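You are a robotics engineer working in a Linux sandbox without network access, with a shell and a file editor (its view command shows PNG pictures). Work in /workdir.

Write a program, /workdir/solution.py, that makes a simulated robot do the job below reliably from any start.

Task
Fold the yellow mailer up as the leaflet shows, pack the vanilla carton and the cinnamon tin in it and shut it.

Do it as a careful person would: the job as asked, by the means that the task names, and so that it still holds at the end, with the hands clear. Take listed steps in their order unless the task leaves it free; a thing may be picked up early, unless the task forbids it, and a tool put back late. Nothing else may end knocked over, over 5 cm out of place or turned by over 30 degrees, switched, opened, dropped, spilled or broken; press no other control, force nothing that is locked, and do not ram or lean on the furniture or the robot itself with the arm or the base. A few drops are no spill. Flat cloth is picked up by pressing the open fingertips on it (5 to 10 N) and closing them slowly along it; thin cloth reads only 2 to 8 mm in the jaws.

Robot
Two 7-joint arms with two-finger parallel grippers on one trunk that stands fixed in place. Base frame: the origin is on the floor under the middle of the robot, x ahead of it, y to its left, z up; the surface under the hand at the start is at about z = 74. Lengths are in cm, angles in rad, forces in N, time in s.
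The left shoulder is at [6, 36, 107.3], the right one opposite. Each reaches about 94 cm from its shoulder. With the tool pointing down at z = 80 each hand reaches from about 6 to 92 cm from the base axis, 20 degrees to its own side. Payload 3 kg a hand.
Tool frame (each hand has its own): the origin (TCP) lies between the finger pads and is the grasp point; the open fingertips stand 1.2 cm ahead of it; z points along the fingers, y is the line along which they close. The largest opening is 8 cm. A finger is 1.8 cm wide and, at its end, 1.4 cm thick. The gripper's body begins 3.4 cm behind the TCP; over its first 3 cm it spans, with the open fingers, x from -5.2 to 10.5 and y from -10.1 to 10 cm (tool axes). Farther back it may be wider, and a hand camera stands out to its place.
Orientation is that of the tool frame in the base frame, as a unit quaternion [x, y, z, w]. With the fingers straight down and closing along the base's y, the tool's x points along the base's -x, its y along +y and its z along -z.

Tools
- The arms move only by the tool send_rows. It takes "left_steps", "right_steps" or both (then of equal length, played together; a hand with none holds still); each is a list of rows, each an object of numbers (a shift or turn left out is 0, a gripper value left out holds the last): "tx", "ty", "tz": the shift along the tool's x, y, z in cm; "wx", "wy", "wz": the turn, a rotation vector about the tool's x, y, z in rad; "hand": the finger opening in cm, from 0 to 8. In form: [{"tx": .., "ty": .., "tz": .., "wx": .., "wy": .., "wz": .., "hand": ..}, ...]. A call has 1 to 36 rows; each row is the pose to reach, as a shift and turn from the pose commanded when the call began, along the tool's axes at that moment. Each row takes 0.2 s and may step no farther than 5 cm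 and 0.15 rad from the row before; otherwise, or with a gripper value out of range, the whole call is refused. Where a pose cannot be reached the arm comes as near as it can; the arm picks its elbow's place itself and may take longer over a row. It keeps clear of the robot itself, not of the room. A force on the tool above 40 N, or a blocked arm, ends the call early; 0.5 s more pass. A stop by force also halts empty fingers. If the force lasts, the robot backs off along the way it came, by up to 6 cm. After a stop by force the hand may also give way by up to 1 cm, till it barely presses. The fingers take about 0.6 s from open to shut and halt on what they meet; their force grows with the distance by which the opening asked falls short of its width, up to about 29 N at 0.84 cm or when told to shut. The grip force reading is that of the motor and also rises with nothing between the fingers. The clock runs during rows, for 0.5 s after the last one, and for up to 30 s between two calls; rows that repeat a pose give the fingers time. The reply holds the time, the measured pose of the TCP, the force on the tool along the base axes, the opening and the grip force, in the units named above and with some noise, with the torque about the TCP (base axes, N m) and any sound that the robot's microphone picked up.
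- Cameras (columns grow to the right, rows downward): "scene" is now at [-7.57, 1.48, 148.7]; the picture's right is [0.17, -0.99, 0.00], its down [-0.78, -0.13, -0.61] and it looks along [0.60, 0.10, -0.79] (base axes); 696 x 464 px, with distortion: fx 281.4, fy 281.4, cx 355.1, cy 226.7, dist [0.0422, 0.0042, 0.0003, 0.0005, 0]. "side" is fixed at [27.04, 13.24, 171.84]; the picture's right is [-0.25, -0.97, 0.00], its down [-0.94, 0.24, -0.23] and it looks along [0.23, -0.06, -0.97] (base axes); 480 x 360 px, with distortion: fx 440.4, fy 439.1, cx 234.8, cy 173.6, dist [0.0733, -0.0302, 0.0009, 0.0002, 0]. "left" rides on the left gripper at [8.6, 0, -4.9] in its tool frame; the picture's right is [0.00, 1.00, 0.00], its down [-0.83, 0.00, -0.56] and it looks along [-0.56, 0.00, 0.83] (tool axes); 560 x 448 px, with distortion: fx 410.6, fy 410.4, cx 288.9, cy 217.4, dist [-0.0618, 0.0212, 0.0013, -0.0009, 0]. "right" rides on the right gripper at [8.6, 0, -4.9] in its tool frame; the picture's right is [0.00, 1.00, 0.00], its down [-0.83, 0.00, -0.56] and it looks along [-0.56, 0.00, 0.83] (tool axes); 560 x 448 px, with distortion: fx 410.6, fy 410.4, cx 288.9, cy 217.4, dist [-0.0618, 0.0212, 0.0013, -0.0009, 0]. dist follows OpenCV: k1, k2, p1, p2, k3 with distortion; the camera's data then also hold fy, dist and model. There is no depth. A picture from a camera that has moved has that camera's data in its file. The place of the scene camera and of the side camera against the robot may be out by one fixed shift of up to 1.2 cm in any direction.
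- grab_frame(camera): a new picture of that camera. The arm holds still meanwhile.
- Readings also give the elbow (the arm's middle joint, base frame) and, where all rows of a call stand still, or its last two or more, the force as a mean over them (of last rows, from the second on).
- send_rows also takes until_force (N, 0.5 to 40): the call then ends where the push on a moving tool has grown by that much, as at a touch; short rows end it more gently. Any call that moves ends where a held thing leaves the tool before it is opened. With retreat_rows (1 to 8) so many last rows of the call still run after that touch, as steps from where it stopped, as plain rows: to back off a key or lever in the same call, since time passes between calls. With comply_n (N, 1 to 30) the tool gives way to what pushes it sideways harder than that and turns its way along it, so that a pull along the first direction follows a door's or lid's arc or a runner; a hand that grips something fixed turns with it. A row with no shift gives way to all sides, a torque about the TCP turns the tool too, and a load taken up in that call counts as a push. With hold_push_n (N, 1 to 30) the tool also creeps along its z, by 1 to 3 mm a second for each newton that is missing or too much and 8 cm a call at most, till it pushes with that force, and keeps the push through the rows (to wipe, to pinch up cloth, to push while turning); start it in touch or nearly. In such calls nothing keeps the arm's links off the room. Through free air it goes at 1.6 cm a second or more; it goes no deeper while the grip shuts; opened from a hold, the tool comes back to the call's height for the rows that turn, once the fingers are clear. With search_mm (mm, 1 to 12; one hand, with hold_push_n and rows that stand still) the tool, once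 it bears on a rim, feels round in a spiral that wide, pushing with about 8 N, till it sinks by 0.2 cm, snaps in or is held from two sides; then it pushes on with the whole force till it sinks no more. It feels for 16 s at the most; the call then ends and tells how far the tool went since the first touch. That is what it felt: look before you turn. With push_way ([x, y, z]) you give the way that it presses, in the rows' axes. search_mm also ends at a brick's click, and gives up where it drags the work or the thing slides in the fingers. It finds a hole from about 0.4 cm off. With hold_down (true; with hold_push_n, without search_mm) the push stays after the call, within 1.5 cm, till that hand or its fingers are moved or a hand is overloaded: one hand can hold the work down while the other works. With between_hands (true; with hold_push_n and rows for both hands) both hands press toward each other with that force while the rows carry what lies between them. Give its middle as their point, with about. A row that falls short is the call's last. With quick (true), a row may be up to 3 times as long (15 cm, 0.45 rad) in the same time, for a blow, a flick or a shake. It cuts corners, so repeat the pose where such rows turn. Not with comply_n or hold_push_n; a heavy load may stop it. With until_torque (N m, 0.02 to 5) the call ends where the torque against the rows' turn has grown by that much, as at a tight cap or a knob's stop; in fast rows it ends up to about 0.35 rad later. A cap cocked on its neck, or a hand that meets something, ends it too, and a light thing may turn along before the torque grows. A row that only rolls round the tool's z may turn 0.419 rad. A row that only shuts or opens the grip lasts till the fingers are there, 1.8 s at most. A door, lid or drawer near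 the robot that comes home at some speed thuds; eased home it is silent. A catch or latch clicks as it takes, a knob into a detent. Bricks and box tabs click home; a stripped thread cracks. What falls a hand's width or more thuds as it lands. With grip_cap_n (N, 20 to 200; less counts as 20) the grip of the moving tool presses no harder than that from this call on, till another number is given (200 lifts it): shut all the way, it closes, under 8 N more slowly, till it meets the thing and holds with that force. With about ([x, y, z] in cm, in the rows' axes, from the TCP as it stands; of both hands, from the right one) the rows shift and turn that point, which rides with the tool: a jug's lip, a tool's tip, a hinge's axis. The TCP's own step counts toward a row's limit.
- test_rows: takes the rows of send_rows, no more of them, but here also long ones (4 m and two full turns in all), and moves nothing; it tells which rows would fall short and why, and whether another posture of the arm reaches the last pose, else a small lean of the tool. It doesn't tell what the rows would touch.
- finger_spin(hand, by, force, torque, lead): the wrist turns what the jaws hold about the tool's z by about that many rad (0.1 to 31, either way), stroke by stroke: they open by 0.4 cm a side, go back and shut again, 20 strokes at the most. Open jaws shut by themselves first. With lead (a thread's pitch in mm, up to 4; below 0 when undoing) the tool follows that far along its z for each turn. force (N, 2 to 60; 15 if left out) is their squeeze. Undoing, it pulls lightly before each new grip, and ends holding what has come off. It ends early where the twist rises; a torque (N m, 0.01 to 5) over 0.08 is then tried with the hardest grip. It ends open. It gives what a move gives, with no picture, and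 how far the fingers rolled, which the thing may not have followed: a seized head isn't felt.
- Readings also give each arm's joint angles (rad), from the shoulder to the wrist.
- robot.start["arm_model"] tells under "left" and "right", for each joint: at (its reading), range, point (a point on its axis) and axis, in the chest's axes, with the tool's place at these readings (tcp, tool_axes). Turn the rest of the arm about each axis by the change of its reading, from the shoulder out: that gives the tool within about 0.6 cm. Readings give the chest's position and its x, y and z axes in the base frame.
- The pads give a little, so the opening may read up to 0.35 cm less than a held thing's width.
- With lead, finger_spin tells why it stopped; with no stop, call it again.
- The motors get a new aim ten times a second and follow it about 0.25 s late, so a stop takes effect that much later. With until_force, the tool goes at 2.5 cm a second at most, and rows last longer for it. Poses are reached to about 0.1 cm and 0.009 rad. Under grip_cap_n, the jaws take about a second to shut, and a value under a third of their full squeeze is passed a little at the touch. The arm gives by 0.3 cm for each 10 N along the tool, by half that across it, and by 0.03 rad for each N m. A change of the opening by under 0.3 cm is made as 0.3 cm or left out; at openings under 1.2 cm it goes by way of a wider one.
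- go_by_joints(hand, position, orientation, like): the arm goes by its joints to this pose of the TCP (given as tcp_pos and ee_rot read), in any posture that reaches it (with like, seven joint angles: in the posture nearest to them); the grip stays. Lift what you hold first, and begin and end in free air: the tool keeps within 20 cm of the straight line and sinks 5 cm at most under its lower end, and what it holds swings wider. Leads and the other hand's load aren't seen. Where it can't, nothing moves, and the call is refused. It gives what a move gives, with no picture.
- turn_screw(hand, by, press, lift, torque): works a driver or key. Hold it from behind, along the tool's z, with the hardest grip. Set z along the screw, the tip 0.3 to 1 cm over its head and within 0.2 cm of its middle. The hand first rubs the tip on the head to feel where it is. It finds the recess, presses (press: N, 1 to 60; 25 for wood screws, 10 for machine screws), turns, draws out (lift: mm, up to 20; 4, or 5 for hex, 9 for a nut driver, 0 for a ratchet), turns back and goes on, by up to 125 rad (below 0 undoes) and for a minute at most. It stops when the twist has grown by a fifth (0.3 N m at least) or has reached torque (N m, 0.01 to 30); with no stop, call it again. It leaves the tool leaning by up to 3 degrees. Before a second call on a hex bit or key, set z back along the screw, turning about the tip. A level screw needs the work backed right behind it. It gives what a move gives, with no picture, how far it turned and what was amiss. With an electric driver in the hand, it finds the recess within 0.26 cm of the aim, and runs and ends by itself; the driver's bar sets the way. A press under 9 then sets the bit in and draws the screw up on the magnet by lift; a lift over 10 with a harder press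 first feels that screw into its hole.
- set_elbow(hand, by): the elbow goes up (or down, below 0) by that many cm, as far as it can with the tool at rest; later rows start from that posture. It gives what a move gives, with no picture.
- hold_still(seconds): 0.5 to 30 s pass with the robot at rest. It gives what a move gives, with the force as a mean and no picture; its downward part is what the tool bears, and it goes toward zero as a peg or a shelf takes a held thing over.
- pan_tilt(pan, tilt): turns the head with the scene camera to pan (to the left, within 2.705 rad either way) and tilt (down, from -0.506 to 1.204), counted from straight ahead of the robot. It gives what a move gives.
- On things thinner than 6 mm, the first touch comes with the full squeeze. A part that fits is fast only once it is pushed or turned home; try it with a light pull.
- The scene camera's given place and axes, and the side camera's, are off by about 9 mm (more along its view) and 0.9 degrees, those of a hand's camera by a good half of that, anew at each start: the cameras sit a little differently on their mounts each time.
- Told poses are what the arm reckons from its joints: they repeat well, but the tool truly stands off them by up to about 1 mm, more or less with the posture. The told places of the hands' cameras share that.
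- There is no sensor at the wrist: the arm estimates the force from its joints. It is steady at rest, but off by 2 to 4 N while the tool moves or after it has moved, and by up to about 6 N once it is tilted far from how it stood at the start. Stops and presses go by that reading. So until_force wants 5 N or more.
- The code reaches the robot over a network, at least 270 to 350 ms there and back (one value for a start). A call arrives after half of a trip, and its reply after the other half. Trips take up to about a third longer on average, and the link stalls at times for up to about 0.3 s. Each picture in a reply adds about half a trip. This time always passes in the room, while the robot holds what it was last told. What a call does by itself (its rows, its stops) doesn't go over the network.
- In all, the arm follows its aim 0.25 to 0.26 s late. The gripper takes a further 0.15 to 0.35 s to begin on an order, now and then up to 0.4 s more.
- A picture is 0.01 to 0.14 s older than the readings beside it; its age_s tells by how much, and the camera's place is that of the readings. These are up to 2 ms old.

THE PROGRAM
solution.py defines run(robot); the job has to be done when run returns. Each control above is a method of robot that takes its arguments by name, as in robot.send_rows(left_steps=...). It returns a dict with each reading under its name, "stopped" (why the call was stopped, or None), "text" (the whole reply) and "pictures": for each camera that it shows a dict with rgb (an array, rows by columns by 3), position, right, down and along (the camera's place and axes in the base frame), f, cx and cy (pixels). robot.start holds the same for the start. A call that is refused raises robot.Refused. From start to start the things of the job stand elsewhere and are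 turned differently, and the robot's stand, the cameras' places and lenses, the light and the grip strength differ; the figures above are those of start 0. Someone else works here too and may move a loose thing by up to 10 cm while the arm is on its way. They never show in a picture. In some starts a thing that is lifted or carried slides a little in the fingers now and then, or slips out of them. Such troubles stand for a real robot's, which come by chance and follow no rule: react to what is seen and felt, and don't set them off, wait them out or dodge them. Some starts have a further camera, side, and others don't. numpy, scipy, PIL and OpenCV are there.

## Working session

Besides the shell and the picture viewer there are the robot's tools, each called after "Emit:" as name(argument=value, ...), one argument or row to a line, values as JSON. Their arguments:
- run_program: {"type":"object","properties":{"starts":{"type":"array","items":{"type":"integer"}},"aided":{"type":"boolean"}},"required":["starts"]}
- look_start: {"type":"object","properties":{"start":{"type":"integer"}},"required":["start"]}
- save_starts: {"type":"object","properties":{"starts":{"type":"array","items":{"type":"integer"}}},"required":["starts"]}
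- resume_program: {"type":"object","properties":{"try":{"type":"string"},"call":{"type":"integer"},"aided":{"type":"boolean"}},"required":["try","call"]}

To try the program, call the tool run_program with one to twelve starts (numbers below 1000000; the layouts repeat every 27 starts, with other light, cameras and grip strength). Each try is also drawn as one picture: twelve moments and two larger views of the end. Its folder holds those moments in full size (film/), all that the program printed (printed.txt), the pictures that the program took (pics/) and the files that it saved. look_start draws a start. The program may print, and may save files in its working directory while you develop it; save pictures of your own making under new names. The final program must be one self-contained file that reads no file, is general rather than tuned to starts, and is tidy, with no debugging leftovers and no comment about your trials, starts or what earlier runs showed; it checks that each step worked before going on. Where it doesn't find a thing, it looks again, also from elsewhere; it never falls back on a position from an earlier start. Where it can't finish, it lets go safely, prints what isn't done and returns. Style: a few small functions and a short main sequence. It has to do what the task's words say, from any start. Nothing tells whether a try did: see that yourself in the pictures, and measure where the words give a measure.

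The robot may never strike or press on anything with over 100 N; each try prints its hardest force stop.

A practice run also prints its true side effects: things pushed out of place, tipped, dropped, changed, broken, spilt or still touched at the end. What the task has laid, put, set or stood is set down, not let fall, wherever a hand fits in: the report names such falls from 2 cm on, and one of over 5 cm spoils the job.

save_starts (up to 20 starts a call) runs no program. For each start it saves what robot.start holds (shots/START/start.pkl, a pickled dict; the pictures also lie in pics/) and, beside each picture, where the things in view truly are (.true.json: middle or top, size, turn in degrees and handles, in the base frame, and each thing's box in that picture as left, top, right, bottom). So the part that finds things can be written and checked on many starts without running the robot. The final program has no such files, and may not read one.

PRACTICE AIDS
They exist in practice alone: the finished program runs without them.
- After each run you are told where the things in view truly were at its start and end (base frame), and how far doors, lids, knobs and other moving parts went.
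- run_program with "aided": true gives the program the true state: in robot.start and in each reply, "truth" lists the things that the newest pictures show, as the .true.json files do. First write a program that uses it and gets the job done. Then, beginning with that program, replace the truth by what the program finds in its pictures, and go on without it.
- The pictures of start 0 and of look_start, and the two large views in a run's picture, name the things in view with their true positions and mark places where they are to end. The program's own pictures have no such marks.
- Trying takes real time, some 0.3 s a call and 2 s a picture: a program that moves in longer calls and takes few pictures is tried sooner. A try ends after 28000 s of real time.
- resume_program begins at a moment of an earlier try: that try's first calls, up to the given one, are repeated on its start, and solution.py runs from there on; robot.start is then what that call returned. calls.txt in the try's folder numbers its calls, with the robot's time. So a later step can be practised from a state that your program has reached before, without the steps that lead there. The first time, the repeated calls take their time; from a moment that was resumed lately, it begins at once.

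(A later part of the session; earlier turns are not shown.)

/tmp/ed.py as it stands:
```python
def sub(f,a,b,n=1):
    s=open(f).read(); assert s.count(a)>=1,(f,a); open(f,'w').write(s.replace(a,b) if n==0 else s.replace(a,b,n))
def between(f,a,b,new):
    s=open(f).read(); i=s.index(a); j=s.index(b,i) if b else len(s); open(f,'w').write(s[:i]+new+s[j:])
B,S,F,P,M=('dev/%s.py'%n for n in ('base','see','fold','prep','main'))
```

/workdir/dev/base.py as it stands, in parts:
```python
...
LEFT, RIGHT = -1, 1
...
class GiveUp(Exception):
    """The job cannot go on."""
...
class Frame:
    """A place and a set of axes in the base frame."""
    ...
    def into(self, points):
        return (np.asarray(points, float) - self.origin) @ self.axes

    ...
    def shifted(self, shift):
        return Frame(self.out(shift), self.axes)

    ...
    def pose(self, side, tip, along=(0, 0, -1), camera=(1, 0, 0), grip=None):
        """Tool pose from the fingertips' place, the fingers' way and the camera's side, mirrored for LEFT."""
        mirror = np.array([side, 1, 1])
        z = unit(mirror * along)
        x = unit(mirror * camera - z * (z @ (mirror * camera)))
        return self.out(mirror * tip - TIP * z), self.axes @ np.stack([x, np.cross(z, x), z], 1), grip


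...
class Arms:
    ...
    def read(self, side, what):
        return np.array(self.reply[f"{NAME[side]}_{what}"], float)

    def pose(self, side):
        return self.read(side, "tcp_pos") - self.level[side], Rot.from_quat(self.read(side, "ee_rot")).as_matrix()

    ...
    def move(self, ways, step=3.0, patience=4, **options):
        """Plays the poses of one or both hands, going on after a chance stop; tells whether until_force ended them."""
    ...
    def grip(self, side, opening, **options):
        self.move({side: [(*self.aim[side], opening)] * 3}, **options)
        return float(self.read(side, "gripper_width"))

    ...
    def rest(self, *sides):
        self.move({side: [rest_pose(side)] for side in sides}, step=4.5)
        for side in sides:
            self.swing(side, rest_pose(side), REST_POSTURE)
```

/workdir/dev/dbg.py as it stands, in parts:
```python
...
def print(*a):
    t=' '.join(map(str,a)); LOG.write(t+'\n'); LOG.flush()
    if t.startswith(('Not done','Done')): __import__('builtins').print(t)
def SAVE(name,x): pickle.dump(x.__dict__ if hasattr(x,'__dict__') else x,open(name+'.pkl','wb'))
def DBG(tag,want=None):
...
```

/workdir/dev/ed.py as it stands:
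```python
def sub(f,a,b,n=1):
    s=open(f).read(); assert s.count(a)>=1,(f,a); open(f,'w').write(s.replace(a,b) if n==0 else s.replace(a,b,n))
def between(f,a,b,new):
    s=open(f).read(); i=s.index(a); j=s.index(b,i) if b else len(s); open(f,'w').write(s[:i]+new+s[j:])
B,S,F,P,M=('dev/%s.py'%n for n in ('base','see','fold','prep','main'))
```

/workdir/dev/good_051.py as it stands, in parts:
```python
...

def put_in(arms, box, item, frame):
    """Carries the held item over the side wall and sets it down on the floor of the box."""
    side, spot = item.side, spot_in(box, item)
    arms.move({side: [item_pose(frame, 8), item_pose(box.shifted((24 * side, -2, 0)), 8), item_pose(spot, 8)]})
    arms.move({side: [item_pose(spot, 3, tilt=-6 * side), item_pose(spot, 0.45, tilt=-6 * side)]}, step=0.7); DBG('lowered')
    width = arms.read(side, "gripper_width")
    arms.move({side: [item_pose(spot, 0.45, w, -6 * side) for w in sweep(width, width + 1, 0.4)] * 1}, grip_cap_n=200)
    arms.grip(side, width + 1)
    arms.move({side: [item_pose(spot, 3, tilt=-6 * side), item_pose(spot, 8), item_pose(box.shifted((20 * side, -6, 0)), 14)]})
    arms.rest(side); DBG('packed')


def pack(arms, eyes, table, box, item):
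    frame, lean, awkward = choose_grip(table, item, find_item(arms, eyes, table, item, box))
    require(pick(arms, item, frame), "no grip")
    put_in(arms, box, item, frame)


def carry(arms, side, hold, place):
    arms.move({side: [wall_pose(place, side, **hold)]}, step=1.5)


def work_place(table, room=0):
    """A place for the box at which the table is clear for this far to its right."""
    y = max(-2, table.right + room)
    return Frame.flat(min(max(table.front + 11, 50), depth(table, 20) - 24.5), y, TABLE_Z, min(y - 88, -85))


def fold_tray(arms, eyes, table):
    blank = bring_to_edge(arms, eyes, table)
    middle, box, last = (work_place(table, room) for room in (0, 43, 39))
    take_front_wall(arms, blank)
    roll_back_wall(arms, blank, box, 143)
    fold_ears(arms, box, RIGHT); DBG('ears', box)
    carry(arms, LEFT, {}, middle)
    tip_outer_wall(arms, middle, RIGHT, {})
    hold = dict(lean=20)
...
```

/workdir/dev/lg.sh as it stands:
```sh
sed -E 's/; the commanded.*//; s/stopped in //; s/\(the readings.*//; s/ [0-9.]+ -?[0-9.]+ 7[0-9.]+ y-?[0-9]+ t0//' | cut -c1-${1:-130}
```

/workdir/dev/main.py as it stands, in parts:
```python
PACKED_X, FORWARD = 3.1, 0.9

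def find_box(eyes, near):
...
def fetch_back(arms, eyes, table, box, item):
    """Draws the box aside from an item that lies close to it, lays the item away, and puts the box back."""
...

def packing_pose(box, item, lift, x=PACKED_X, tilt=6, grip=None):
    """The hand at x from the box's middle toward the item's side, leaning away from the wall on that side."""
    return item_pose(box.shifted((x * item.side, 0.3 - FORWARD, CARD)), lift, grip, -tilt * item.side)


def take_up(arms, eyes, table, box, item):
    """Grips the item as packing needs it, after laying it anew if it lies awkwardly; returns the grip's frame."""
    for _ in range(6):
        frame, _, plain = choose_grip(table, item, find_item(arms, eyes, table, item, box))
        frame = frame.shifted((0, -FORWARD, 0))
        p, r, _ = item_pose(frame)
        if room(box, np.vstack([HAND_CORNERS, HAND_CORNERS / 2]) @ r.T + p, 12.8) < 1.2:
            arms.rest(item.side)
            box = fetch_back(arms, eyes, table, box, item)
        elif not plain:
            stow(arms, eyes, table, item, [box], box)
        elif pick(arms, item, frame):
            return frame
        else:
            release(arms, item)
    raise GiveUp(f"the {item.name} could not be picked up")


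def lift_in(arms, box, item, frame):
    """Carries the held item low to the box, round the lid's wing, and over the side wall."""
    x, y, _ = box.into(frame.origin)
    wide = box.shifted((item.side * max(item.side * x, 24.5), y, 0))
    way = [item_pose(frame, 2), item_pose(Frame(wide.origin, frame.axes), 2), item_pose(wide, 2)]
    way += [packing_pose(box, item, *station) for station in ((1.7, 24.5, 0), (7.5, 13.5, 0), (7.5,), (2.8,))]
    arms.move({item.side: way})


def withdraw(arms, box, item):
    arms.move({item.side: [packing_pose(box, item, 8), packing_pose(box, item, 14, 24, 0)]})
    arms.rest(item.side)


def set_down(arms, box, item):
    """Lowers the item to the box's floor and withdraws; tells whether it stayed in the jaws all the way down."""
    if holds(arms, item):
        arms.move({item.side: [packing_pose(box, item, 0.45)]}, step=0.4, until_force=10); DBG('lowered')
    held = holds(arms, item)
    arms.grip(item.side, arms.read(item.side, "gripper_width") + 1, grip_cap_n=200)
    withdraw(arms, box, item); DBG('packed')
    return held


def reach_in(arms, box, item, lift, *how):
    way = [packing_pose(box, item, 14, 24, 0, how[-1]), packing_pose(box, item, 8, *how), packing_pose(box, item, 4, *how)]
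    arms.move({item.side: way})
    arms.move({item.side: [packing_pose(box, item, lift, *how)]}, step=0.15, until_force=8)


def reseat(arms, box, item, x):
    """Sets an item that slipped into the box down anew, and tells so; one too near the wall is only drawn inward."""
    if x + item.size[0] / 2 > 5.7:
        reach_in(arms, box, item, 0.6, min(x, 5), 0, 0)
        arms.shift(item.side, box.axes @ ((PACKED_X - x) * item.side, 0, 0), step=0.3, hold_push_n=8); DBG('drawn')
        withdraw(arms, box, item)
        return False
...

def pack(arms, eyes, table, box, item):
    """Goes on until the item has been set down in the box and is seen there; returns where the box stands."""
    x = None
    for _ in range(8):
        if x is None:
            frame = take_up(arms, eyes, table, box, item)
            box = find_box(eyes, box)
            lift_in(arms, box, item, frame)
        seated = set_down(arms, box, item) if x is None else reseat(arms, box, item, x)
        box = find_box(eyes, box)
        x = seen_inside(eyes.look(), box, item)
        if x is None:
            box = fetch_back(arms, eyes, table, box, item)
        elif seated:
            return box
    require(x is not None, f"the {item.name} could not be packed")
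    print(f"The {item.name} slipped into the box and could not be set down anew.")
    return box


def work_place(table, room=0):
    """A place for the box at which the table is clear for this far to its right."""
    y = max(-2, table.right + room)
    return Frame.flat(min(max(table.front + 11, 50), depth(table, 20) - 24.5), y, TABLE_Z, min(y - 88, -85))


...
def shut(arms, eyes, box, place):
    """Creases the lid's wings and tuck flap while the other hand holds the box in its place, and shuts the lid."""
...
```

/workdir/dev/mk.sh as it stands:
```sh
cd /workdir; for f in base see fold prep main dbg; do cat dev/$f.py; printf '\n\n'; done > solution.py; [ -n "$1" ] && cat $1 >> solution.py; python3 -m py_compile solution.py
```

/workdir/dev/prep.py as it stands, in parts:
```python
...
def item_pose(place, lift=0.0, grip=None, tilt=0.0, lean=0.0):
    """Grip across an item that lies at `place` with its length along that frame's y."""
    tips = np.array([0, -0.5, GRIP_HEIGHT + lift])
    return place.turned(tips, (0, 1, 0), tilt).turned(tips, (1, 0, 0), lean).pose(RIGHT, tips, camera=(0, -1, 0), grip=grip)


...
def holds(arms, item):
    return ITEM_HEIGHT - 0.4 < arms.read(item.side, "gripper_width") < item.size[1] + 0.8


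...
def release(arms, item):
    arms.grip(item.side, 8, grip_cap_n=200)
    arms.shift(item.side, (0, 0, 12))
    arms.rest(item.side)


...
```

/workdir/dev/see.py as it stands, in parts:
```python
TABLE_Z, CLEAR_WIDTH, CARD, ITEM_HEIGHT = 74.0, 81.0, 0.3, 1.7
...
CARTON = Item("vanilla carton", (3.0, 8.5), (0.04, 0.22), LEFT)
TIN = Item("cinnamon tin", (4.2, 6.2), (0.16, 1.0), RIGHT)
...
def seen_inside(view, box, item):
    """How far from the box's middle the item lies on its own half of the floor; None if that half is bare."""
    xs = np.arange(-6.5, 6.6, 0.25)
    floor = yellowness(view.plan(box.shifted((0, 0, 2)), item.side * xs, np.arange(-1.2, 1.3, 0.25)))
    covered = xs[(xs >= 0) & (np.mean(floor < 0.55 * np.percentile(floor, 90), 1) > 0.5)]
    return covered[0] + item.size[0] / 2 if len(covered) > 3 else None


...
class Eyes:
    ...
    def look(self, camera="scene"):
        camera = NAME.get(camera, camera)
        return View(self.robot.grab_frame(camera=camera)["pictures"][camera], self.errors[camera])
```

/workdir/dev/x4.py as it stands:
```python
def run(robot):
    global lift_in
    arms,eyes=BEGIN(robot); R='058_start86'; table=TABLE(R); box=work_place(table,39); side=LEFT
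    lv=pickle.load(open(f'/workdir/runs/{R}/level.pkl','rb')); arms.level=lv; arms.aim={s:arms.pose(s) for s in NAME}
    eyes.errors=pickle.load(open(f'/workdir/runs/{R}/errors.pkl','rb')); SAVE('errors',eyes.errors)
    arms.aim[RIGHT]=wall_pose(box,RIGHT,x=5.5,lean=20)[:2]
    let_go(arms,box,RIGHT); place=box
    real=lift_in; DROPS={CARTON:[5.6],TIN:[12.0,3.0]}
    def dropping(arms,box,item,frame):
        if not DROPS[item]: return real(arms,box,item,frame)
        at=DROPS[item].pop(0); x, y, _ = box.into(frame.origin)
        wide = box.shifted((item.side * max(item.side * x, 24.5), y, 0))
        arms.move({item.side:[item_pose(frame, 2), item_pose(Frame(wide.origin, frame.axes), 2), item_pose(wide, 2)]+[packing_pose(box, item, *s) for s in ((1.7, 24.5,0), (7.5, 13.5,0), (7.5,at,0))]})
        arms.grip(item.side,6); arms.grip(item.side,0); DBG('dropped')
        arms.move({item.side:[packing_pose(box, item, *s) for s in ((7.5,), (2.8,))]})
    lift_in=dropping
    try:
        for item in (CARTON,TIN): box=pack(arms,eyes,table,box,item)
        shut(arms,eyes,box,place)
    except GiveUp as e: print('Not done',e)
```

```bash
cd /workdir; cat > /tmp/e7.py <<'EOF'
exec(open('dev/ed.py').read())
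between(M,'def withdraw','def pack(','''def set_down(arms, box, item):
    """Lowers the item to the box's floor and withdraws; tells whether it stayed in the jaws all the way down."""
    if holds(arms, item):
        arms.move({item.side: [packing_pose(box, item, 0.45)]}, step=0.4, until_force=10); DBG('lowered')
    held = holds(arms, item)
    arms.grip(item.side, arms.read(item.side, "gripper_width") + 1, grip_cap_n=200)
    arms.move({item.side: [packing_pose(box, item, 8), packing_pose(box, item, 14, 24, 0)]})
    arms.rest(item.side); DBG('packed')
    return held


def grip_inside(arms, box, item, x):
    """Lifts an item that has slipped into the box, so that it can be set down properly."""
    side, edge = item.side, min(x + item.size[0] / 2, 6.0)
    over = lambda lift: packing_pose(box, item, lift, edge - item.size[0] / 2, np.interp(edge, (5, 6), (6, 15)))
    arms.move({side: [packing_pose(box, item, 14, 24, 0, item.size[0] + 1), over(8), over(4)]})
    arms.move({side: [over(0.2)]}, step=0.15, until_force=8)
    arms.grip(side, 0, grip_cap_n=20); DBG('regripped')
    arms.move({side: [over(1.5), packing_pose(box, item, 1.5)]}, step=0.5)


''')
sub(M,'''        seated = set_down(arms, box, item) if x is None else reseat(arms, box, item, x)
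''','''        else:
            grip_inside(arms, box, item, x)
        seated = set_down(arms, box, item)
''')
sub(M,'''    x = None
    for _ in range(8):''','''    x = None
    for _ in range(6):''')
EOF
python3 /tmp/e7.py; sed -i 's/DROPS={CARTON:\[5.6\],TIN:\[12.0,3.0\]}/DROPS={CARTON:[4.6],TIN:[12.0,3.0]}/' dev/x4.py; sh dev/mk.sh dev/x4.py
```

```text
(no output)
```

Emit:
resume_program(
  try="058_start86",
  call=281,
  aided=true,
)

```text
start 86: the program ran to its end; ended at 1031 s after 217 calls; force stops 0; side effects: gm vanilla was dropped, not set down; vanilla carton was let fall 6 cm into its place; cinnamon tin was let fall 5 cm into its place; picture: runs/072_start86/film.png
truly, at the start (base frame, cm): yellow mailer middle [59.1, 6.5, 74.1], turned -97.0 degrees; vanilla carton middle [61.3, 35.0, 74.8], turned 34.0 degrees; yellow mailer inside top [59.5, 6.5, 74.3], turned -97.0 degrees; cinnamon tin middle [63.1, -29.1, 74.8], turned -57.0 degrees; yellow mailer left inner wall middle [61.2, 24.7, 74.1], turned to 0.0 degrees (shut 90.0, open 0.0); yellow mailer left wall top middle [60.8, 21.5, 74.1], turned to 0.0 degrees (shut 90.0, open 0.0); yellow mailer right inner wall middle [56.9, -11.7, 74.1], turned to 0.0 degrees (shut 90.0, open 0.0); yellow mailer left outer wall middle [60.4, 18.2, 74.1], turned to -0.0 degrees (shut 90.0, open 0.0); yellow mailer right wall top middle [57.3, -8.5, 74.1], turned to 0.0 degrees (shut 90.0, open 0.0); yellow mailer left front ear middle [52.2, 18.3, 74.1], turned to -0.0 degrees (shut 90.0, open 0.0); yellow mailer right outer wall middle [57.7, -5.2, 74.1], turned to -0.0 degrees (shut 90.0, open 0.0); shredding drum middle [62.5, -39.5, 79.5], turned -90.0 degrees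; yellow mailer right back ear middle [66.0, -5.2, 74.1], turned to 0.0 degrees (shut 90.0, open 0.0); yellow mailer left back ear middle [68.5, 16.4, 74.1], turned to 0.0 degrees (shut 90.0, open 0.0); yellow mailer right front ear middle [49.6, -3.3, 74.1], turned to -0.0 degrees (shut 90.0, open 0.0); grater housing middle [72.5, -39.0, 79.0], turned -90.0 degrees
truly, at the end (base frame, cm): vanilla carton middle [54.1, 7.4, 75.1], turned 6.0 degrees; shredding drum middle [62.5, -39.5, 79.5], turned -90.0 degrees; grater housing middle [72.5, -39.0, 79.0], turned -90.0 degrees; yellow dish middle [52.0, -39.0, 76.1], turned -90.0 degrees; grater column middle [53.5, -51.0, 77.7], turned -90.0 degrees; hinge pin middle [65.7, 56.5, 74.8], turned -90.0 degrees; cheddar chunk middle [53.5, -60.0, 76.1], turned -90.0 degrees; grater base middle [68.5, -58.0, 76.0], turned -90.0 degrees; heat dial middle [75.5, 53.5, 74.8], turned -90.0 degrees; yellow mailer left wall top middle [53.6, 13.0, 80.1], turned to 84.1 degrees (shut 90.0, open 0.0); yellow mailer left outer wall middle [53.6, 13.3, 77.1], turned to 89.6 degrees (shut 90.0, open 0.0); yellow mailer left inner wall middle [53.6, 12.6, 77.2], turned to 95.2 degrees (shut 90.0, open 0.0); drip tray middle [66.7, 66.0, 75.0], turned -90.0 degrees; feed chute middle [53.5, -69.0, 77.0], turned -90.0 degrees; leaflet middle [92.4, -58.0, 87.3], turned -90.0 degrees; overflow ring middle [82.0, 63.5, 74.5], turned -90.0 degrees
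truly, parts that move: yellow mailer left inner wall turns from 90 (shut) to 0 (open) degrees: 0 at the start, 0 to 95.2 on the way, 95.2 at the end; yellow mailer left wall top turns from 90 (shut) to 0 (open) degrees: 0 at the start, 0 to 84.1 on the way, 84.1 at the end; yellow mailer right inner wall turns from 90 (shut) to 0 (open) degrees: 0 at the start, 0 to 91.9 on the way, 85.6 at the end; yellow mailer left outer wall turns from 90 (shut) to 0 (open) degrees: -0 at the start, -0 to 89.6 on the way, 89.6 at the end; yellow mailer right wall top turns from 90 (shut) to 0 (open) degrees: 0 at the start, 0 to 94.9 on the way, 93.7 at the end; yellow mailer left front ear turns from 90 (shut) to 0 (open) degrees: -0 at the start, -0 to -0 on the way, -0 at the end; yellow mailer right outer wall turns from 90 (shut) to 0 (open) degrees: -0 at the start, -0 to 89.6 on the way, 89.5 at the end; yellow mailer right back ear turns from 90 (shut) to 0 (open) degrees: 0 at the start, 0 to 0 on the way, 0 at the end
```

```bash
cd /workdir; cat runs/072_start86/log.txt | grep -v -E " (found|up|taken) err" | sh dev/lg.sh 130
```

```text
   item vanilla carton 0.5 0.13 0.05 [77.4  25.28 74.  ] 90.0
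   pick vanilla carton -90.0 0.0 2.9
   box [ 0.07 -0.1 ] 0.3 share 0.93 None None
624 dropped  L -1,0,-1 0.0 R 0,0,1 8.0  [vanilla 54.2 9.2 75.1 y5 t0]
634 packed  L 0,-1,1 0.99 R -1,1,3 8.0 
   box [-0.01  0.02] 0.4 share 0.92 4.75 None
649 regripped  L 0,1,1 3.02 R -1,0,0 8.0 
653 lowered  L 1,1,1 3.02 R -1,0,1 8.0  [vanilla 54.3 7.6 75.5 y6 t9]
662 packed  L 0,0,0 4.02 R 0,0,0 8.0 
   box [-0.04  0.  ] -0.4 share 0.93 3.25 None
   item cinnamon tin 0.8 0.43 0.04 [ 76.71 -23.01  74.  ] 90.0
   pick cinnamon tin -90.0 0.0 4.14
   box [-0.01 -0.  ] -0.0 share 0.95 3.25 None
687 dropped  L 1,2,-2 4.02 R -1,1,1 0.0  [cinnamo 56.2 -7.4 74.8 y-176 t0]
698 packed  L -1,0,-2 4.02 R 0,0,1 0.99 
   box [ 0.02 -0.01] 0.1 share 0.92 3.25 None
   item cinnamon tin 0.81 0.44 0.046 [56.27 -7.36 74.  ] 92.0
   pick cinnamon tin -88.0 0 4.14
758 fetched  L -1,2,0 7.98 R 0,1,1 7.95  [cinnamo 76.7 -23.1 74.8 y-178 t0]
   box [-0.11 -0.01] 0.0 share 0.89 3.25 None
   box [ 0.17 -0.08] 0.8 share 0.91 3.25 None
   item cinnamon tin 0.78 0.45 0.045 [ 76.87 -23.15  74.  ] 92.0
   pick cinnamon tin -88.0 0.0 4.14
   box [-0.01  0.01] -0.4 share 0.95 3.25 None
815 dropped  L 2,0,-1 8.0 R 1,1,1 0.0  [cinnamo 55.4 1.7 75.1 y-174 t0]
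826 packed  L 1,0,-1 8.0 R 0,1,0 0.99 
   box [-0.    0.04] -0.0 share 0.89 3.25 2.85
842 regripped  L -1,0,-1 8.0 R 0,1,1 4.14 
845 lowered  L -1,0,-1 8.0 R 1,1,0 4.14 
855 packed  L 0,1,-1 8.0 R 1,0,1 5.15 
   box [ 0.02 -0.  ] 0.0 share 0.89 3.25 2.85
889 wing3 l=0 llw=172 L 0,5,-2 0.72 R -1,-3,0 0.29 
909 tuck2 bw=88.2 fw=89.8 l=13 llw=102 tf=94 L 2,0,6 6.03 R -4,-1,0 0.29 
   box [ 0.1  -0.05] 0.9 share 0.82 3.25 2.85
960 wing3 l=0 rlw=172 tf=41 L 1,5,1 0.29 R -2,-7,1 0.66 
   box [0.03 0.01] 1.0 share 0.78 3.0 3.1
994 press riw=87 rwt=93 L 2,1,1 8.0 R -3,-2,17 6.05 
1003 shut1 bw=90.6 l=18 rwt=95 tf=111 L -1,1,6 4.24 R -3,-3,15 6.05 
1010 shut4 bw=91.3 l=64 tf=115 L 0,1,4 4.98 R -3,-3,15 6.05 
1021 shut6 l=91 rwt=94 tf=88 L -1,3,7 7.52 R -2,-3,0 6.05 
1029 end  L 1,1,0 7.49 R -1,0,2 6.05 
   lid [1. 1.] [ 0.  -0.3  0. ] 0.91623336
```

```bash
cd /workdir; python3 - <<'EOF'
exec(open('dev/ed.py').read())
sub(M,'''    """Lifts an item that has slipped into the box, so that it can be set down properly."""''','''    """Lifts out an item that has slipped into the box, so that it can be put in properly."""''')
sub(M,"[over(1.5), packing_pose(box, item, 1.5)]}, step=0.5)","[over(1.5)] + [packing_pose(box, item, lift) for lift in (1.5, 7.5, 2.8)]}, step=1.5)")
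s=open('dev/x4.py').read().replace("DROPS={CARTON:[4.6],TIN:[12.0,3.0]}","DROPS={CARTON:[3.0],TIN:[12.0]}").replace("        shut(arms,eyes,box,place)\n","")
open('dev/x4.py','w').write(s)
EOF
sh dev/mk.sh dev/x4.py
```

```text
(no output)
```

Emit:
resume_program(
  try="058_start86",
  call=281,
  aided=true,
)

```text
start 86: the program ran to its end; ended at 823 s after 126 calls; force stops 0; side effects: gm vanilla was dropped, not set down; vanilla carton was let fall 6 cm into its place; picture: runs/073_start86/film.png
truly, at the start (base frame, cm): yellow mailer middle [59.1, 6.5, 74.1], turned -97.0 degrees; vanilla carton middle [61.3, 35.0, 74.8], turned 34.0 degrees; yellow mailer inside top [59.5, 6.5, 74.3], turned -97.0 degrees; cinnamon tin middle [63.1, -29.1, 74.8], turned -57.0 degrees; yellow mailer left inner wall middle [61.2, 24.7, 74.1], turned to 0.0 degrees (shut 90.0, open 0.0); yellow mailer left wall top middle [60.8, 21.5, 74.1], turned to 0.0 degrees (shut 90.0, open 0.0); yellow mailer right inner wall middle [56.9, -11.7, 74.1], turned to 0.0 degrees (shut 90.0, open 0.0); yellow mailer left outer wall middle [60.4, 18.2, 74.1], turned to -0.0 degrees (shut 90.0, open 0.0); yellow mailer right wall top middle [57.3, -8.5, 74.1], turned to 0.0 degrees (shut 90.0, open 0.0); yellow mailer left front ear middle [52.2, 18.3, 74.1], turned to -0.0 degrees (shut 90.0, open 0.0); yellow mailer right outer wall middle [57.7, -5.2, 74.1], turned to -0.0 degrees (shut 90.0, open 0.0); shredding drum middle [62.5, -39.5, 79.5], turned -90.0 degrees; yellow mailer right back ear middle [66.0, -5.2, 74.1], turned to 0.0 degrees (shut 90.0, open 0.0); yellow mailer left back ear middle [68.5, 16.4, 74.1], turned to 0.0 degrees (shut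 90.0, open 0.0); yellow mailer right front ear middle [49.6, -3.3, 74.1], turned to -0.0 degrees (shut 90.0, open 0.0); grater housing middle [72.5, -39.0, 79.0], turned -90.0 degrees
truly, at the end (base frame, cm): yellow mailer middle [54.8, 4.8, 74.1], turned -85.0 degrees; vanilla carton middle [54.5, 7.8, 75.1], turned 6.0 degrees; yellow mailer inside top [55.2, 4.8, 74.3], turned -85.0 degrees; cinnamon tin middle [55.5, 1.6, 75.1], turned -174.0 degrees; shredding drum middle [62.5, -39.5, 79.5], turned -90.0 degrees; grater housing middle [72.5, -39.0, 79.0], turned -90.0 degrees; yellow dish middle [52.0, -39.0, 76.1], turned -90.0 degrees; grater column middle [53.5, -51.0, 77.7], turned -90.0 degrees; yellow mailer left lid wing middle [59.0, 15.1, 85.3], turned to 0.4 degrees (shut 90.0, open 0.0); hinge pin middle [65.7, 56.5, 74.8], turned -90.0 degrees; cheddar chunk middle [53.5, -60.0, 76.1], turned -90.0 degrees; grater base middle [68.5, -58.0, 76.0], turned -90.0 degrees; heat dial middle [75.5, 53.5, 74.8], turned -90.0 degrees; yellow mailer left wall top middle [54.0, 13.3, 80.1], turned to 84.1 degrees (shut 90.0, open 0.0); yellow mailer left outer wall middle [54.0, 13.6, 77.1], turned to 89.6 degrees (shut 90.0, open 0.0); yellow mailer left inner wall middle [54.0, 12.9, 77.2], turned to 95.2 degrees (shut 90.0, open 0.0)
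truly, parts that move: yellow mailer left inner wall turns from 90 (shut) to 0 (open) degrees: 0 at the start, 0 to 95.2 on the way, 95.2 at the end; yellow mailer left wall top turns from 90 (shut) to 0 (open) degrees: 0 at the start, 0 to 84.1 on the way, 84.1 at the end; yellow mailer right inner wall turns from 90 (shut) to 0 (open) degrees: 0 at the start, 0 to 91.8 on the way, 91.8 at the end; yellow mailer left outer wall turns from 90 (shut) to 0 (open) degrees: -0 at the start, -0 to 89.6 on the way, 89.6 at the end; yellow mailer right wall top turns from 90 (shut) to 0 (open) degrees: 0 at the start, 0 to 87.5 on the way, 87.5 at the end; yellow mailer left front ear turns from 90 (shut) to 0 (open) degrees: -0 at the start, -0 to -0 on the way, -0 at the end; yellow mailer right outer wall turns from 90 (shut) to 0 (open) degrees: -0 at the start, -0 to 89.5 on the way, 89.5 at the end; yellow mailer right back ear turns from 90 (shut) to 0 (open) degrees: 0 at the start, 0 to 0 on the way, 0 at the end
```

```bash
cd /workdir; cat runs/073_start86/log.txt | grep -v -E " (found|up|taken) err|  box|  item" | sh dev/lg.sh 130
```

```text
   pick vanilla carton -90.0 0.0 2.9
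625 dropped  L 0,1,0 0.0 R 0,0,1 8.0  [vanilla 54.5 7.6 75.1 y5 t0]
634 packed  L 2,0,-1 0.99 R -1,1,2 8.0 
649 regripped  L -2,2,0 2.91 R 1,1,2 8.0 
655 lowered  L -1,0,0 2.91 R -1,0,2 8.0 
663 packed  L 0,-1,2 3.9 R 0,1,1 8.0 
   pick cinnamon tin -90.0 0.0 4.14
688 dropped  L 0,2,0 3.9 R 0,1,1 0.0  [cinnamo 56.2 -7.4 74.8 y-174 t0]
700 packed  L 0,1,-1 3.9 R 1,0,1 0.99 
   pick cinnamon tin -86.0 0 4.16
758 fetched  L 0,1,0 8.0 R 0,1,1 7.95  [cinnamo 76.8 -23.1 74.8 y-178 t0]
   pick cinnamon tin -88.0 0.0 4.14
811 lowered  L 0,-1,0 8.0 R 1,0,2 4.14  [cinnamo 55.5 1.6 75.6 y-174 t6]
820 packed  L -1,-1,-2 8.0 R 0,0,2 5.14 
```

```bash
cd /workdir; python3 - <<'EOF'
s=open('dev/x4.py').read().replace("DROPS={CARTON:[3.0],TIN:[12.0]}","DROPS={CARTON:[3.0],TIN:[]}")
s=s.replace("for item in (CARTON,TIN): box=pack(arms,eyes,table,box,item)","""item=CARTON; frame=take_up(arms,eyes,table,box,item); lift_in(arms,box,item,frame); set_down(arms,box,item); grip_inside(arms,box,item,3.1)
        arms.move({LEFT:[packing_pose(box,item,*s) for s in ((7.5,),(7.5,13.5,0),(1.7,24.5,0))]+[item_pose(frame,2)]}); arms.move({LEFT:[item_pose(frame,0.05)]},step=0.4,until_force=8); release(arms,item); DBG('out')
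        box=pack(arms,eyes,table,box,item)""")
open('dev/x4.py','w').write(s)
EOF
sh dev/mk.sh dev/x4.py
```

```text
(no output)
```

Emit:
resume_program(
  try="058_start86",
  call=281,
  aided=true,
)

```text
start 86: the program ran to its end; ended at 698 s after 54 calls; force stops 0; side effects: gm vanilla was dropped, not set down; vanilla carton was let fall 6 cm into its place; picture: runs/074_start86/film.png
truly, at the start (base frame, cm): yellow mailer middle [59.1, 6.5, 74.1], turned -97.0 degrees; vanilla carton middle [61.3, 35.0, 74.8], turned 34.0 degrees; yellow mailer inside top [59.5, 6.5, 74.3], turned -97.0 degrees; cinnamon tin middle [63.1, -29.1, 74.8], turned -57.0 degrees; yellow mailer left inner wall middle [61.2, 24.7, 74.1], turned to 0.0 degrees (shut 90.0, open 0.0); yellow mailer left wall top middle [60.8, 21.5, 74.1], turned to 0.0 degrees (shut 90.0, open 0.0); yellow mailer right inner wall middle [56.9, -11.7, 74.1], turned to 0.0 degrees (shut 90.0, open 0.0); yellow mailer left outer wall middle [60.4, 18.2, 74.1], turned to -0.0 degrees (shut 90.0, open 0.0); yellow mailer right wall top middle [57.3, -8.5, 74.1], turned to 0.0 degrees (shut 90.0, open 0.0); yellow mailer left front ear middle [52.2, 18.3, 74.1], turned to -0.0 degrees (shut 90.0, open 0.0); yellow mailer right outer wall middle [57.7, -5.2, 74.1], turned to -0.0 degrees (shut 90.0, open 0.0); shredding drum middle [62.5, -39.5, 79.5], turned -90.0 degrees; yellow mailer right back ear middle [66.0, -5.2, 74.1], turned to 0.0 degrees (shut 90.0, open 0.0); yellow mailer left back ear middle [68.5, 16.4, 74.1], turned to 0.0 degrees (shut 90.0, open 0.0); yellow mailer right front ear middle [49.6, -3.3, 74.1], turned to -0.0 degrees (shut 90.0,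 open 0.0); grater housing middle [72.5, -39.0, 79.0], turned -90.0 degrees
truly, at the end (base frame, cm): yellow mailer middle [54.9, 4.5, 74.1], turned -87.0 degrees; vanilla carton middle [54.6, 7.7, 75.1], turned 4.0 degrees; yellow mailer inside top [55.3, 4.5, 74.3], turned -87.0 degrees; cinnamon tin middle [76.6, -23.1, 74.8], turned -180.0 degrees; shredding drum middle [62.5, -39.5, 79.5], turned -90.0 degrees; grater housing middle [72.5, -39.0, 79.0], turned -90.0 degrees; yellow dish middle [52.0, -39.0, 76.1], turned -90.0 degrees; grater column middle [53.5, -51.0, 77.7], turned -90.0 degrees; yellow mailer left lid wing middle [59.5, 14.7, 85.3], turned to 0.2 degrees (shut 90.0, open 0.0); hinge pin middle [65.7, 56.5, 74.8], turned -90.0 degrees; cheddar chunk middle [53.5, -60.0, 76.1], turned -90.0 degrees; grater base middle [68.5, -58.0, 76.0], turned -90.0 degrees; heat dial middle [75.5, 53.5, 74.8], turned -90.0 degrees; yellow mailer left wall top middle [54.4, 13.0, 80.1], turned to 84.1 degrees (shut 90.0, open 0.0); yellow mailer left outer wall middle [54.4, 13.3, 77.1], turned to 89.6 degrees (shut 90.0, open 0.0); yellow mailer left inner wall middle [54.4, 12.6, 77.2], turned to 95.2 degrees (shut 90.0, open 0.0)
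truly, parts that move: yellow mailer left inner wall turns from 90 (shut) to 0 (open) degrees: 0 at the start, 0 to 95.2 on the way, 95.2 at the end; yellow mailer left wall top turns from 90 (shut) to 0 (open) degrees: 0 at the start, 0 to 84.1 on the way, 84.1 at the end; yellow mailer right inner wall turns from 90 (shut) to 0 (open) degrees: 0 at the start, 0 to 91.8 on the way, 91.8 at the end; yellow mailer left outer wall turns from 90 (shut) to 0 (open) degrees: -0 at the start, -0 to 89.6 on the way, 89.6 at the end; yellow mailer right wall top turns from 90 (shut) to 0 (open) degrees: 0 at the start, 0 to 87.5 on the way, 87.5 at the end; yellow mailer left front ear turns from 90 (shut) to 0 (open) degrees: -0 at the start, -0 to -0 on the way, -0 at the end; yellow mailer right outer wall turns from 90 (shut) to 0 (open) degrees: -0 at the start, -0 to 89.5 on the way, 89.5 at the end; yellow mailer right back ear turns from 90 (shut) to 0 (open) degrees: 0 at the start, 0 to 0 on the way, 0 at the end
```

```bash
cd /workdir; cat > /tmp/e8.py <<'EOF'
exec(open('dev/ed.py').read())
between(M,'def packing_pose','def take_up','')
between(M,'def lift_in','def work_place','''def put_in(arms, box, item, frame):
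    """Carries the held item low round the lid's wing and over the side wall; tells whether it was set down inside."""
    side = item.side

    def at(x, lift, tilt=0):
        return item_pose(box.shifted((x * side, 0.3 - FORWARD, CARD)), lift, tilt=-tilt * side)
    x, y, _ = box.into(frame.origin)
    wide = box.shifted((side * max(side * x, 24.5), y, 0))
    arms.move({side: [item_pose(frame, 2), item_pose(Frame(wide.origin, frame.axes), 2), item_pose(wide, 2),
                      at(24.5, 1.7), at(13.5, 7.5), at(3.1, 7.5, 6), at(3.1, 2.8, 6)]})
    if holds(arms, item):
        arms.move({side: [at(3.1, 0.45, 6)]}, step=0.4, until_force=10); DBG('lowered')
    set_down = holds(arms, item) and arms.pose(side)[0][2] < at(3.1, 1.3)[0][2]
    arms.grip(side, arms.read(side, "gripper_width") + 1, grip_cap_n=200)
    arms.move({side: [at(3.1, 8, 6), at(24, 14)]})
    arms.rest(side); DBG('packed')
    return set_down


def pack(arms, eyes, table, box, item):
    """Goes on until the item lies in the box; returns where the box stands."""
    for _ in range(4):
        frame = take_up(arms, eyes, table, box, item)
        box = find_box(eyes, box)
        set_down = put_in(arms, box, item, frame)
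        box = find_box(eyes, box)
        if set_down:
            return box
        if seen_inside(eyes.look(), box, item):
            print(f"The {item.name} slipped out of the jaws and fell into the box.")
            return box
        box = fetch_back(arms, eyes, table, box, item)
    raise GiveUp(f"the {item.name} could not be packed")


''')
sub(M,'PACKED_X, FORWARD = 3.1, 0.9','FORWARD = 0.9')
sub(S,"""    \"\"\"How far from the box's middle the item lies on its own half of the floor; None if that half is bare.\"\"\"""","""    \"\"\"Whether something that is not yellow covers part of the item's half of the box's floor.\"\"\"""")
sub(S,"""    covered = xs[(xs >= 0) & (np.mean(floor < 0.55 * np.percentile(floor, 90), 1) > 0.5)]
    return covered[0] + item.size[0] / 2 if len(covered) > 3 else None""","""    return np.mean(floor[xs >= 0] < 0.55 * np.percentile(floor, 90)) > 0.15""")
sub('dev/dbg.py',"t.startswith(('Not done','Done'))","t.startswith(('Not done','Done','The '))")
EOF
python3 /tmp/e8.py; sh dev/mk.sh
```

```text
(no output)
```

Emit:
run_program(
  starts=[108,84,91,100,107,110,114,117,120,122,125,128],
  aided=true,
)

```text
start 108: the program ran to its end; ended at 809 s after 371 calls; force stops 0; side effects: none; picture: runs/075_start108/film.png
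truly, at the start (base frame, cm): yellow mailer middle [48.8, 6.6, 74.1], turned -48.0 degrees; vanilla carton middle [51.8, 36.4, 74.8], turned 83.0 degrees; yellow mailer inside top [49.1, 6.9, 74.3], turned -48.0 degrees; cinnamon tin middle [51.8, -21.0, 74.8], turned 1.0 degrees; yellow mailer left lid wing middle [54.5, 25.1, 74.1], turned to 0.0 degrees (shut 90.0, open 0.0); yellow mailer left back ear middle [47.6, 20.2, 74.1], turned to 0.0 degrees (shut 90.0, open 0.0); yellow mailer lid middle [61.1, 17.7, 74.1], turned to -0.0 degrees (shut 90.0, open 0.0); yellow mailer tuck flap middle [66.9, 23.0, 74.1], turned to -0.0 degrees (shut 90.0, open 0.0); yellow mailer left inner wall middle [36.5, 20.2, 74.1], turned to 0.0 degrees (shut 90.0, open 0.0); yellow mailer left wall top middle [38.7, 17.8, 74.1], turned to 0.0 degrees (shut 90.0, open 0.0); yellow mailer back wall middle [55.0, 12.2, 74.1], turned to -0.0 degrees (shut 90.0, open 0.0); yellow mailer left outer wall middle [40.9, 15.4, 74.1], turned to -0.0 degrees (shut 90.0, open 0.0); yellow mailer right front ear middle [49.9, -6.9, 74.1], turned to -0.0 degrees (shut 90.0, open 0.0); shredding drum middle [47.5, -34.5, 79.5], turned -90.0 degrees; yellow mailer right inner wall middle [61.0, -7.0, 74.1], turned to 0.0 degrees (shut 90.0, open 0.0); yellow mailer right wall top middle [58.9, -4.6, 74.1], turned to 0.0 degrees (shut 90.0, open 0.0)
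truly, at the end (base frame, cm): yellow mailer middle [47.1, 9.2, 74.1], turned -85.0 degrees; vanilla carton middle [47.3, 12.4, 75.1], turned -173.0 degrees; yellow mailer inside top [47.5, 9.2, 74.3], turned -85.0 degrees; grater housing middle [57.5, -34.2, 79.0], turned -89.0 degrees; shredding drum middle [47.5, -34.5, 79.5], turned -90.0 degrees; leaflet middle [77.4, -53.0, 87.3], turned -90.0 degrees; grater base middle [53.5, -53.0, 76.0], turned -90.0 degrees; heat dial middle [60.5, 58.5, 74.8], turned -90.0 degrees; grater column middle [38.5, -46.0, 77.7], turned -90.0 degrees; yellow mailer left wall top middle [46.3, 17.7, 80.0], turned to 92.5 degrees (shut 90.0, open 0.0); yellow dish middle [37.0, -34.0, 76.1], turned -90.0 degrees; yellow mailer left outer wall middle [46.2, 18.0, 77.1], turned to 89.5 degrees (shut 90.0, open 0.0); hinge pin middle [50.7, 61.5, 74.8], turned -90.0 degrees; yellow mailer left inner wall middle [46.3, 17.3, 77.1], turned to 86.8 degrees (shut 90.0, open 0.0); yellow mailer left lid wing middle [46.5, 16.4, 77.7], turned to 101.8 degrees (shut 90.0, open 0.0); leaflet middle [84.6, 21.4, 87.3], turned -97.0 degrees
truly, parts that move: yellow mailer left lid wing turns from 90 (shut) to 0 (open) degrees: 0 at the start, 0 to 172 on the way, 101.8 at the end; yellow mailer left back ear turns from 90 (shut) to 0 (open) degrees: 0 at the start, -0.5 to 156.6 on the way, 89.5 at the end; yellow mailer lid turns from 90 (shut) to 0 (open) degrees: -0 at the start, -1.5 to 91.4 on the way, 91.4 at the end; yellow mailer tuck flap turns from 90 (shut) to 0 (open) degrees: -0 at the start, -0 to 115.8 on the way, 88.2 at the end; yellow mailer left inner wall turns from 90 (shut) to 0 (open) degrees: 0 at the start, 0 to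 109.1 on the way, 86.8 at the end; yellow mailer left wall top turns from 90 (shut) to 0 (open) degrees: 0 at the start, 0 to 99.3 on the way, 92.5 at the end; yellow mailer back wall turns from 90 (shut) to 0 (open) degrees: -0 at the start, -0 to 138 on the way, 91.1 at the end; yellow mailer left outer wall turns from 90 (shut) to 0 (open) degrees: -0 at the start, -2.7 to 90.4 on the way, 89.5 at the end
Done: the mailer is folded, packed and shut.

start 84: the program ran to its end; ended at 800 s after 377 calls; force stops 0; side effects: none; picture: runs/075_start84/film.png
truly, at the start (base frame, cm): yellow mailer middle [57.2, -0.7, 74.1], turned -170.0 degrees; vanilla carton middle [61.2, 23.0, 74.8], turned -158.0 degrees; yellow mailer inside top [57.2, -1.1, 74.3], turned -170.0 degrees; cinnamon tin middle [56.0, -35.6, 74.8], turned -91.0 degrees; yellow mailer front wall middle [55.7, 7.5, 74.1], turned to 0.0 degrees (shut 90.0, open 0.0); yellow mailer right front ear middle [45.0, 5.4, 74.1], turned to -0.0 degrees (shut 90.0, open 0.0); yellow mailer right lid wing middle [50.4, -18.8, 74.1], turned to 0.0 degrees (shut 90.0, open 0.0); hinge pin middle [60.7, 41.5, 74.8], turned -90.0 degrees; yellow mailer right back ear middle [47.9, -10.7, 74.1], turned to 0.0 degrees (shut 90.0, open 0.0); yellow mailer left front ear middle [66.4, 9.3, 74.1], turned to -0.0 degrees (shut 90.0, open 0.0); yellow mailer lid middle [60.1, -17.0, 74.1], turned to -0.0 degrees (shut 90.0, open 0.0); yellow mailer tuck flap middle [61.4, -24.7, 74.1], turned to -0.0 degrees (shut 90.0, open 0.0); yellow mailer back wall middle [58.6, -9.0, 74.1], turned to -0.0 degrees (shut 90.0, open 0.0); heat dial middle [70.5, 38.5, 74.8], turned -90.0 degrees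; yellow mailer right wall top middle [42.3, -3.4, 74.1], turned to -0.0 degrees (shut 90.0, open 0.0); yellow mailer right outer wall middle [45.5, -2.8, 74.1], turned to -0.0 degrees (shut 90.0, open 0.0)
truly, at the end (base frame, cm): yellow mailer middle [49.7, -1.9, 74.1], turned -89.0 degrees; vanilla carton middle [50.1, 1.2, 75.1], turned -179.0 degrees; hinge pin middle [60.7, 41.5, 74.8], turned -90.0 degrees; shredding drum middle [57.5, -54.5, 79.5], turned -90.0 degrees; grater housing middle [67.5, -54.0, 79.0], turned -90.0 degrees; heat dial middle [70.5, 38.5, 74.8], turned -90.0 degrees; drip tray middle [61.7, 51.0, 75.0], turned -90.0 degrees; yellow dish middle [47.0, -54.0, 76.1], turned -90.0 degrees; overflow ring middle [77.0, 48.5, 74.5], turned -90.0 degrees; grater column middle [48.5, -66.0, 77.7], turned -90.0 degrees; yellow mailer right wall top middle [49.8, -10.4, 80.0], turned to 93.8 degrees (shut 90.0, open 0.0); yellow mailer right outer wall middle [49.8, -10.8, 77.1], turned to 89.6 degrees (shut 90.0, open 0.0); yellow mailer right inner wall middle [49.8, -10.1, 77.1], turned to 85.5 degrees (shut 90.0, open 0.0); yellow mailer left wall top middle [49.6, 6.6, 80.0], turned to 91.5 degrees (shut 90.0, open 0.0); yellow mailer left outer wall middle [49.6, 6.9, 77.1], turned to 89.5 degrees (shut 90.0, open 0.0); grater base middle [63.5, -73.0, 76.0], turned -90.0 degrees
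truly, parts that move: yellow mailer front wall turns from 90 (shut) to 0 (open) degrees: 0 at the start, -12.2 to 91.2 on the way, 89.3 at the end; yellow mailer right front ear turns from 90 (shut) to 0 (open) degrees: -0 at the start, -0 to 162.8 on the way, 89.5 at the end; yellow mailer right lid wing turns from 90 (shut) to 0 (open) degrees: 0 at the start, -0.8 to 172 on the way, 97.1 at the end; yellow mailer right back ear turns from 90 (shut) to 0 (open) degrees: 0 at the start, 0 to 152.7 on the way, 89.4 at the end; yellow mailer left front ear turns from 90 (shut) to 0 (open) degrees: -0 at the start, -1.5 to 166.4 on the way, 89.5 at the end; yellow mailer lid turns from 90 (shut) to 0 (open) degrees: -0 at the start, -1.5 to 91.5 on the way, 91.5 at the end; yellow mailer tuck flap turns from 90 (shut) to 0 (open) degrees: -0 at the start, -0 to 115.8 on the way, 88.1 at the end; yellow mailer back wall turns from 90 (shut) to 0 (open) degrees: -0 at the start, -0 to 138.2 on the way, 91 at the end
Done: the mailer is folded, packed and shut.

start 91: the program ran to its end; ended at 929 s after 461 calls; force stops 0; side effects: none; picture: runs/075_start91/film.png
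truly, at the start (base frame, cm): yellow mailer middle [62.3, 0.5, 74.1], turned -136.0 degrees; vanilla carton middle [56.1, 32.0, 74.8], turned -135.0 degrees; yellow mailer inside top [62.5, 0.2, 74.3], turned -136.0 degrees; cinnamon tin middle [54.5, -24.8, 74.8], turned -134.0 degrees; shredding drum middle [62.5, -39.5, 79.5], turned -90.0 degrees; yellow mailer left front ear middle [64.3, 14.0, 74.1], turned to -0.0 degrees (shut 90.0, open 0.0); yellow mailer right lid wing middle [66.8, -18.3, 74.1], turned to 0.0 degrees (shut 90.0, open 0.0); grater housing middle [72.5, -39.0, 79.0], turned -90.0 degrees; yellow mailer right back ear middle [60.2, -13.0, 74.1], turned to 0.0 degrees (shut 90.0, open 0.0); yellow mailer front wall middle [56.4, 6.4, 74.1], turned to 0.0 degrees (shut 90.0, open 0.0); yellow mailer lid middle [73.8, -11.3, 74.1], turned to -0.0 degrees (shut 90.0, open 0.0); yellow mailer tuck flap middle [79.3, -16.9, 74.1], turned to -0.0 degrees (shut 90.0, open 0.0); yellow mailer back wall middle [68.1, -5.5, 74.1], turned to -0.0 degrees (shut 90.0, open 0.0); yellow mailer left outer wall middle [70.7, 8.8, 74.1], turned to -0.0 degrees (shut 90.0, open 0.0); yellow mailer left wall top middle [73.0, 11.1, 74.1], turned to 0.0 degrees (shut 90.0, open 0.0); yellow mailer right wall top middle [51.5, -10.1, 74.1], turned to 0.0 degrees (shut 90.0, open 0.0)
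truly, at the end (base frame, cm): vanilla carton middle [54.1, 7.2, 75.1], turned -173.0 degrees; shredding drum middle [62.5, -39.5, 79.5], turned -90.0 degrees; grater housing middle [72.5, -39.0, 79.0], turned -90.0 degrees; yellow dish middle [52.0, -39.0, 76.1], turned -90.0 degrees; grater column middle [53.5, -51.0, 77.7], turned -90.0 degrees; hinge pin middle [65.7, 56.5, 74.8], turned -90.0 degrees; cheddar chunk middle [53.5, -60.0, 76.1], turned -90.0 degrees; grater base middle [68.5, -58.0, 76.0], turned -90.0 degrees; heat dial middle [75.5, 53.5, 74.8], turned -90.0 degrees; yellow mailer left wall top middle [53.7, 12.7, 80.1], turned to 89.9 degrees (shut 90.0, open 0.0); yellow mailer left outer wall middle [53.7, 13.0, 77.1], turned to 89.5 degrees (shut 90.0, open 0.0); yellow mailer left inner wall middle [53.8, 12.3, 77.2], turned to 89.4 degrees (shut 90.0, open 0.0); drip tray middle [66.7, 66.0, 75.0], turned -90.0 degrees; feed chute middle [53.5, -69.0, 77.0], turned -90.0 degrees; leaflet middle [92.4, -58.0, 87.3], turned -90.0 degrees; overflow ring middle [82.0, 63.5, 74.5], turned -90.0 degrees
truly, parts that move: yellow mailer left front ear turns from 90 (shut) to 0 (open) degrees: -0 at the start, -1.5 to 163 on the way, 89.5 at the end; yellow mailer right lid wing turns from 90 (shut) to 0 (open) degrees: 0 at the start, -1.9 to 172 on the way, 97 at the end; yellow mailer right back ear turns from 90 (shut) to 0 (open) degrees: 0 at the start, 0 to 155.3 on the way, 89.5 at the end; yellow mailer front wall turns from 90 (shut) to 0 (open) degrees: 0 at the start, -11.8 to 91.1 on the way, 89.2 at the end; yellow mailer lid turns from 90 (shut) to 0 (open) degrees: -0 at the start, -0 to 91.4 on the way, 91.3 at the end; yellow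 mailer tuck flap turns from 90 (shut) to 0 (open) degrees: -0 at the start, -0 to 112.2 on the way, 88.2 at the end; yellow mailer back wall turns from 90 (shut) to 0 (open) degrees: -0 at the start, -0 to 137.2 on the way, 91.2 at the end; yellow mailer left outer wall turns from 90 (shut) to 0 (open) degrees: -0 at the start, -2.8 to 90.4 on the way, 89.5 at the end
Done: the mailer is folded, packed and shut.

start 100: the program ran to its end; ended at 810 s after 384 calls; force stops 0; side effects: none; picture: runs/075_start100/film.png
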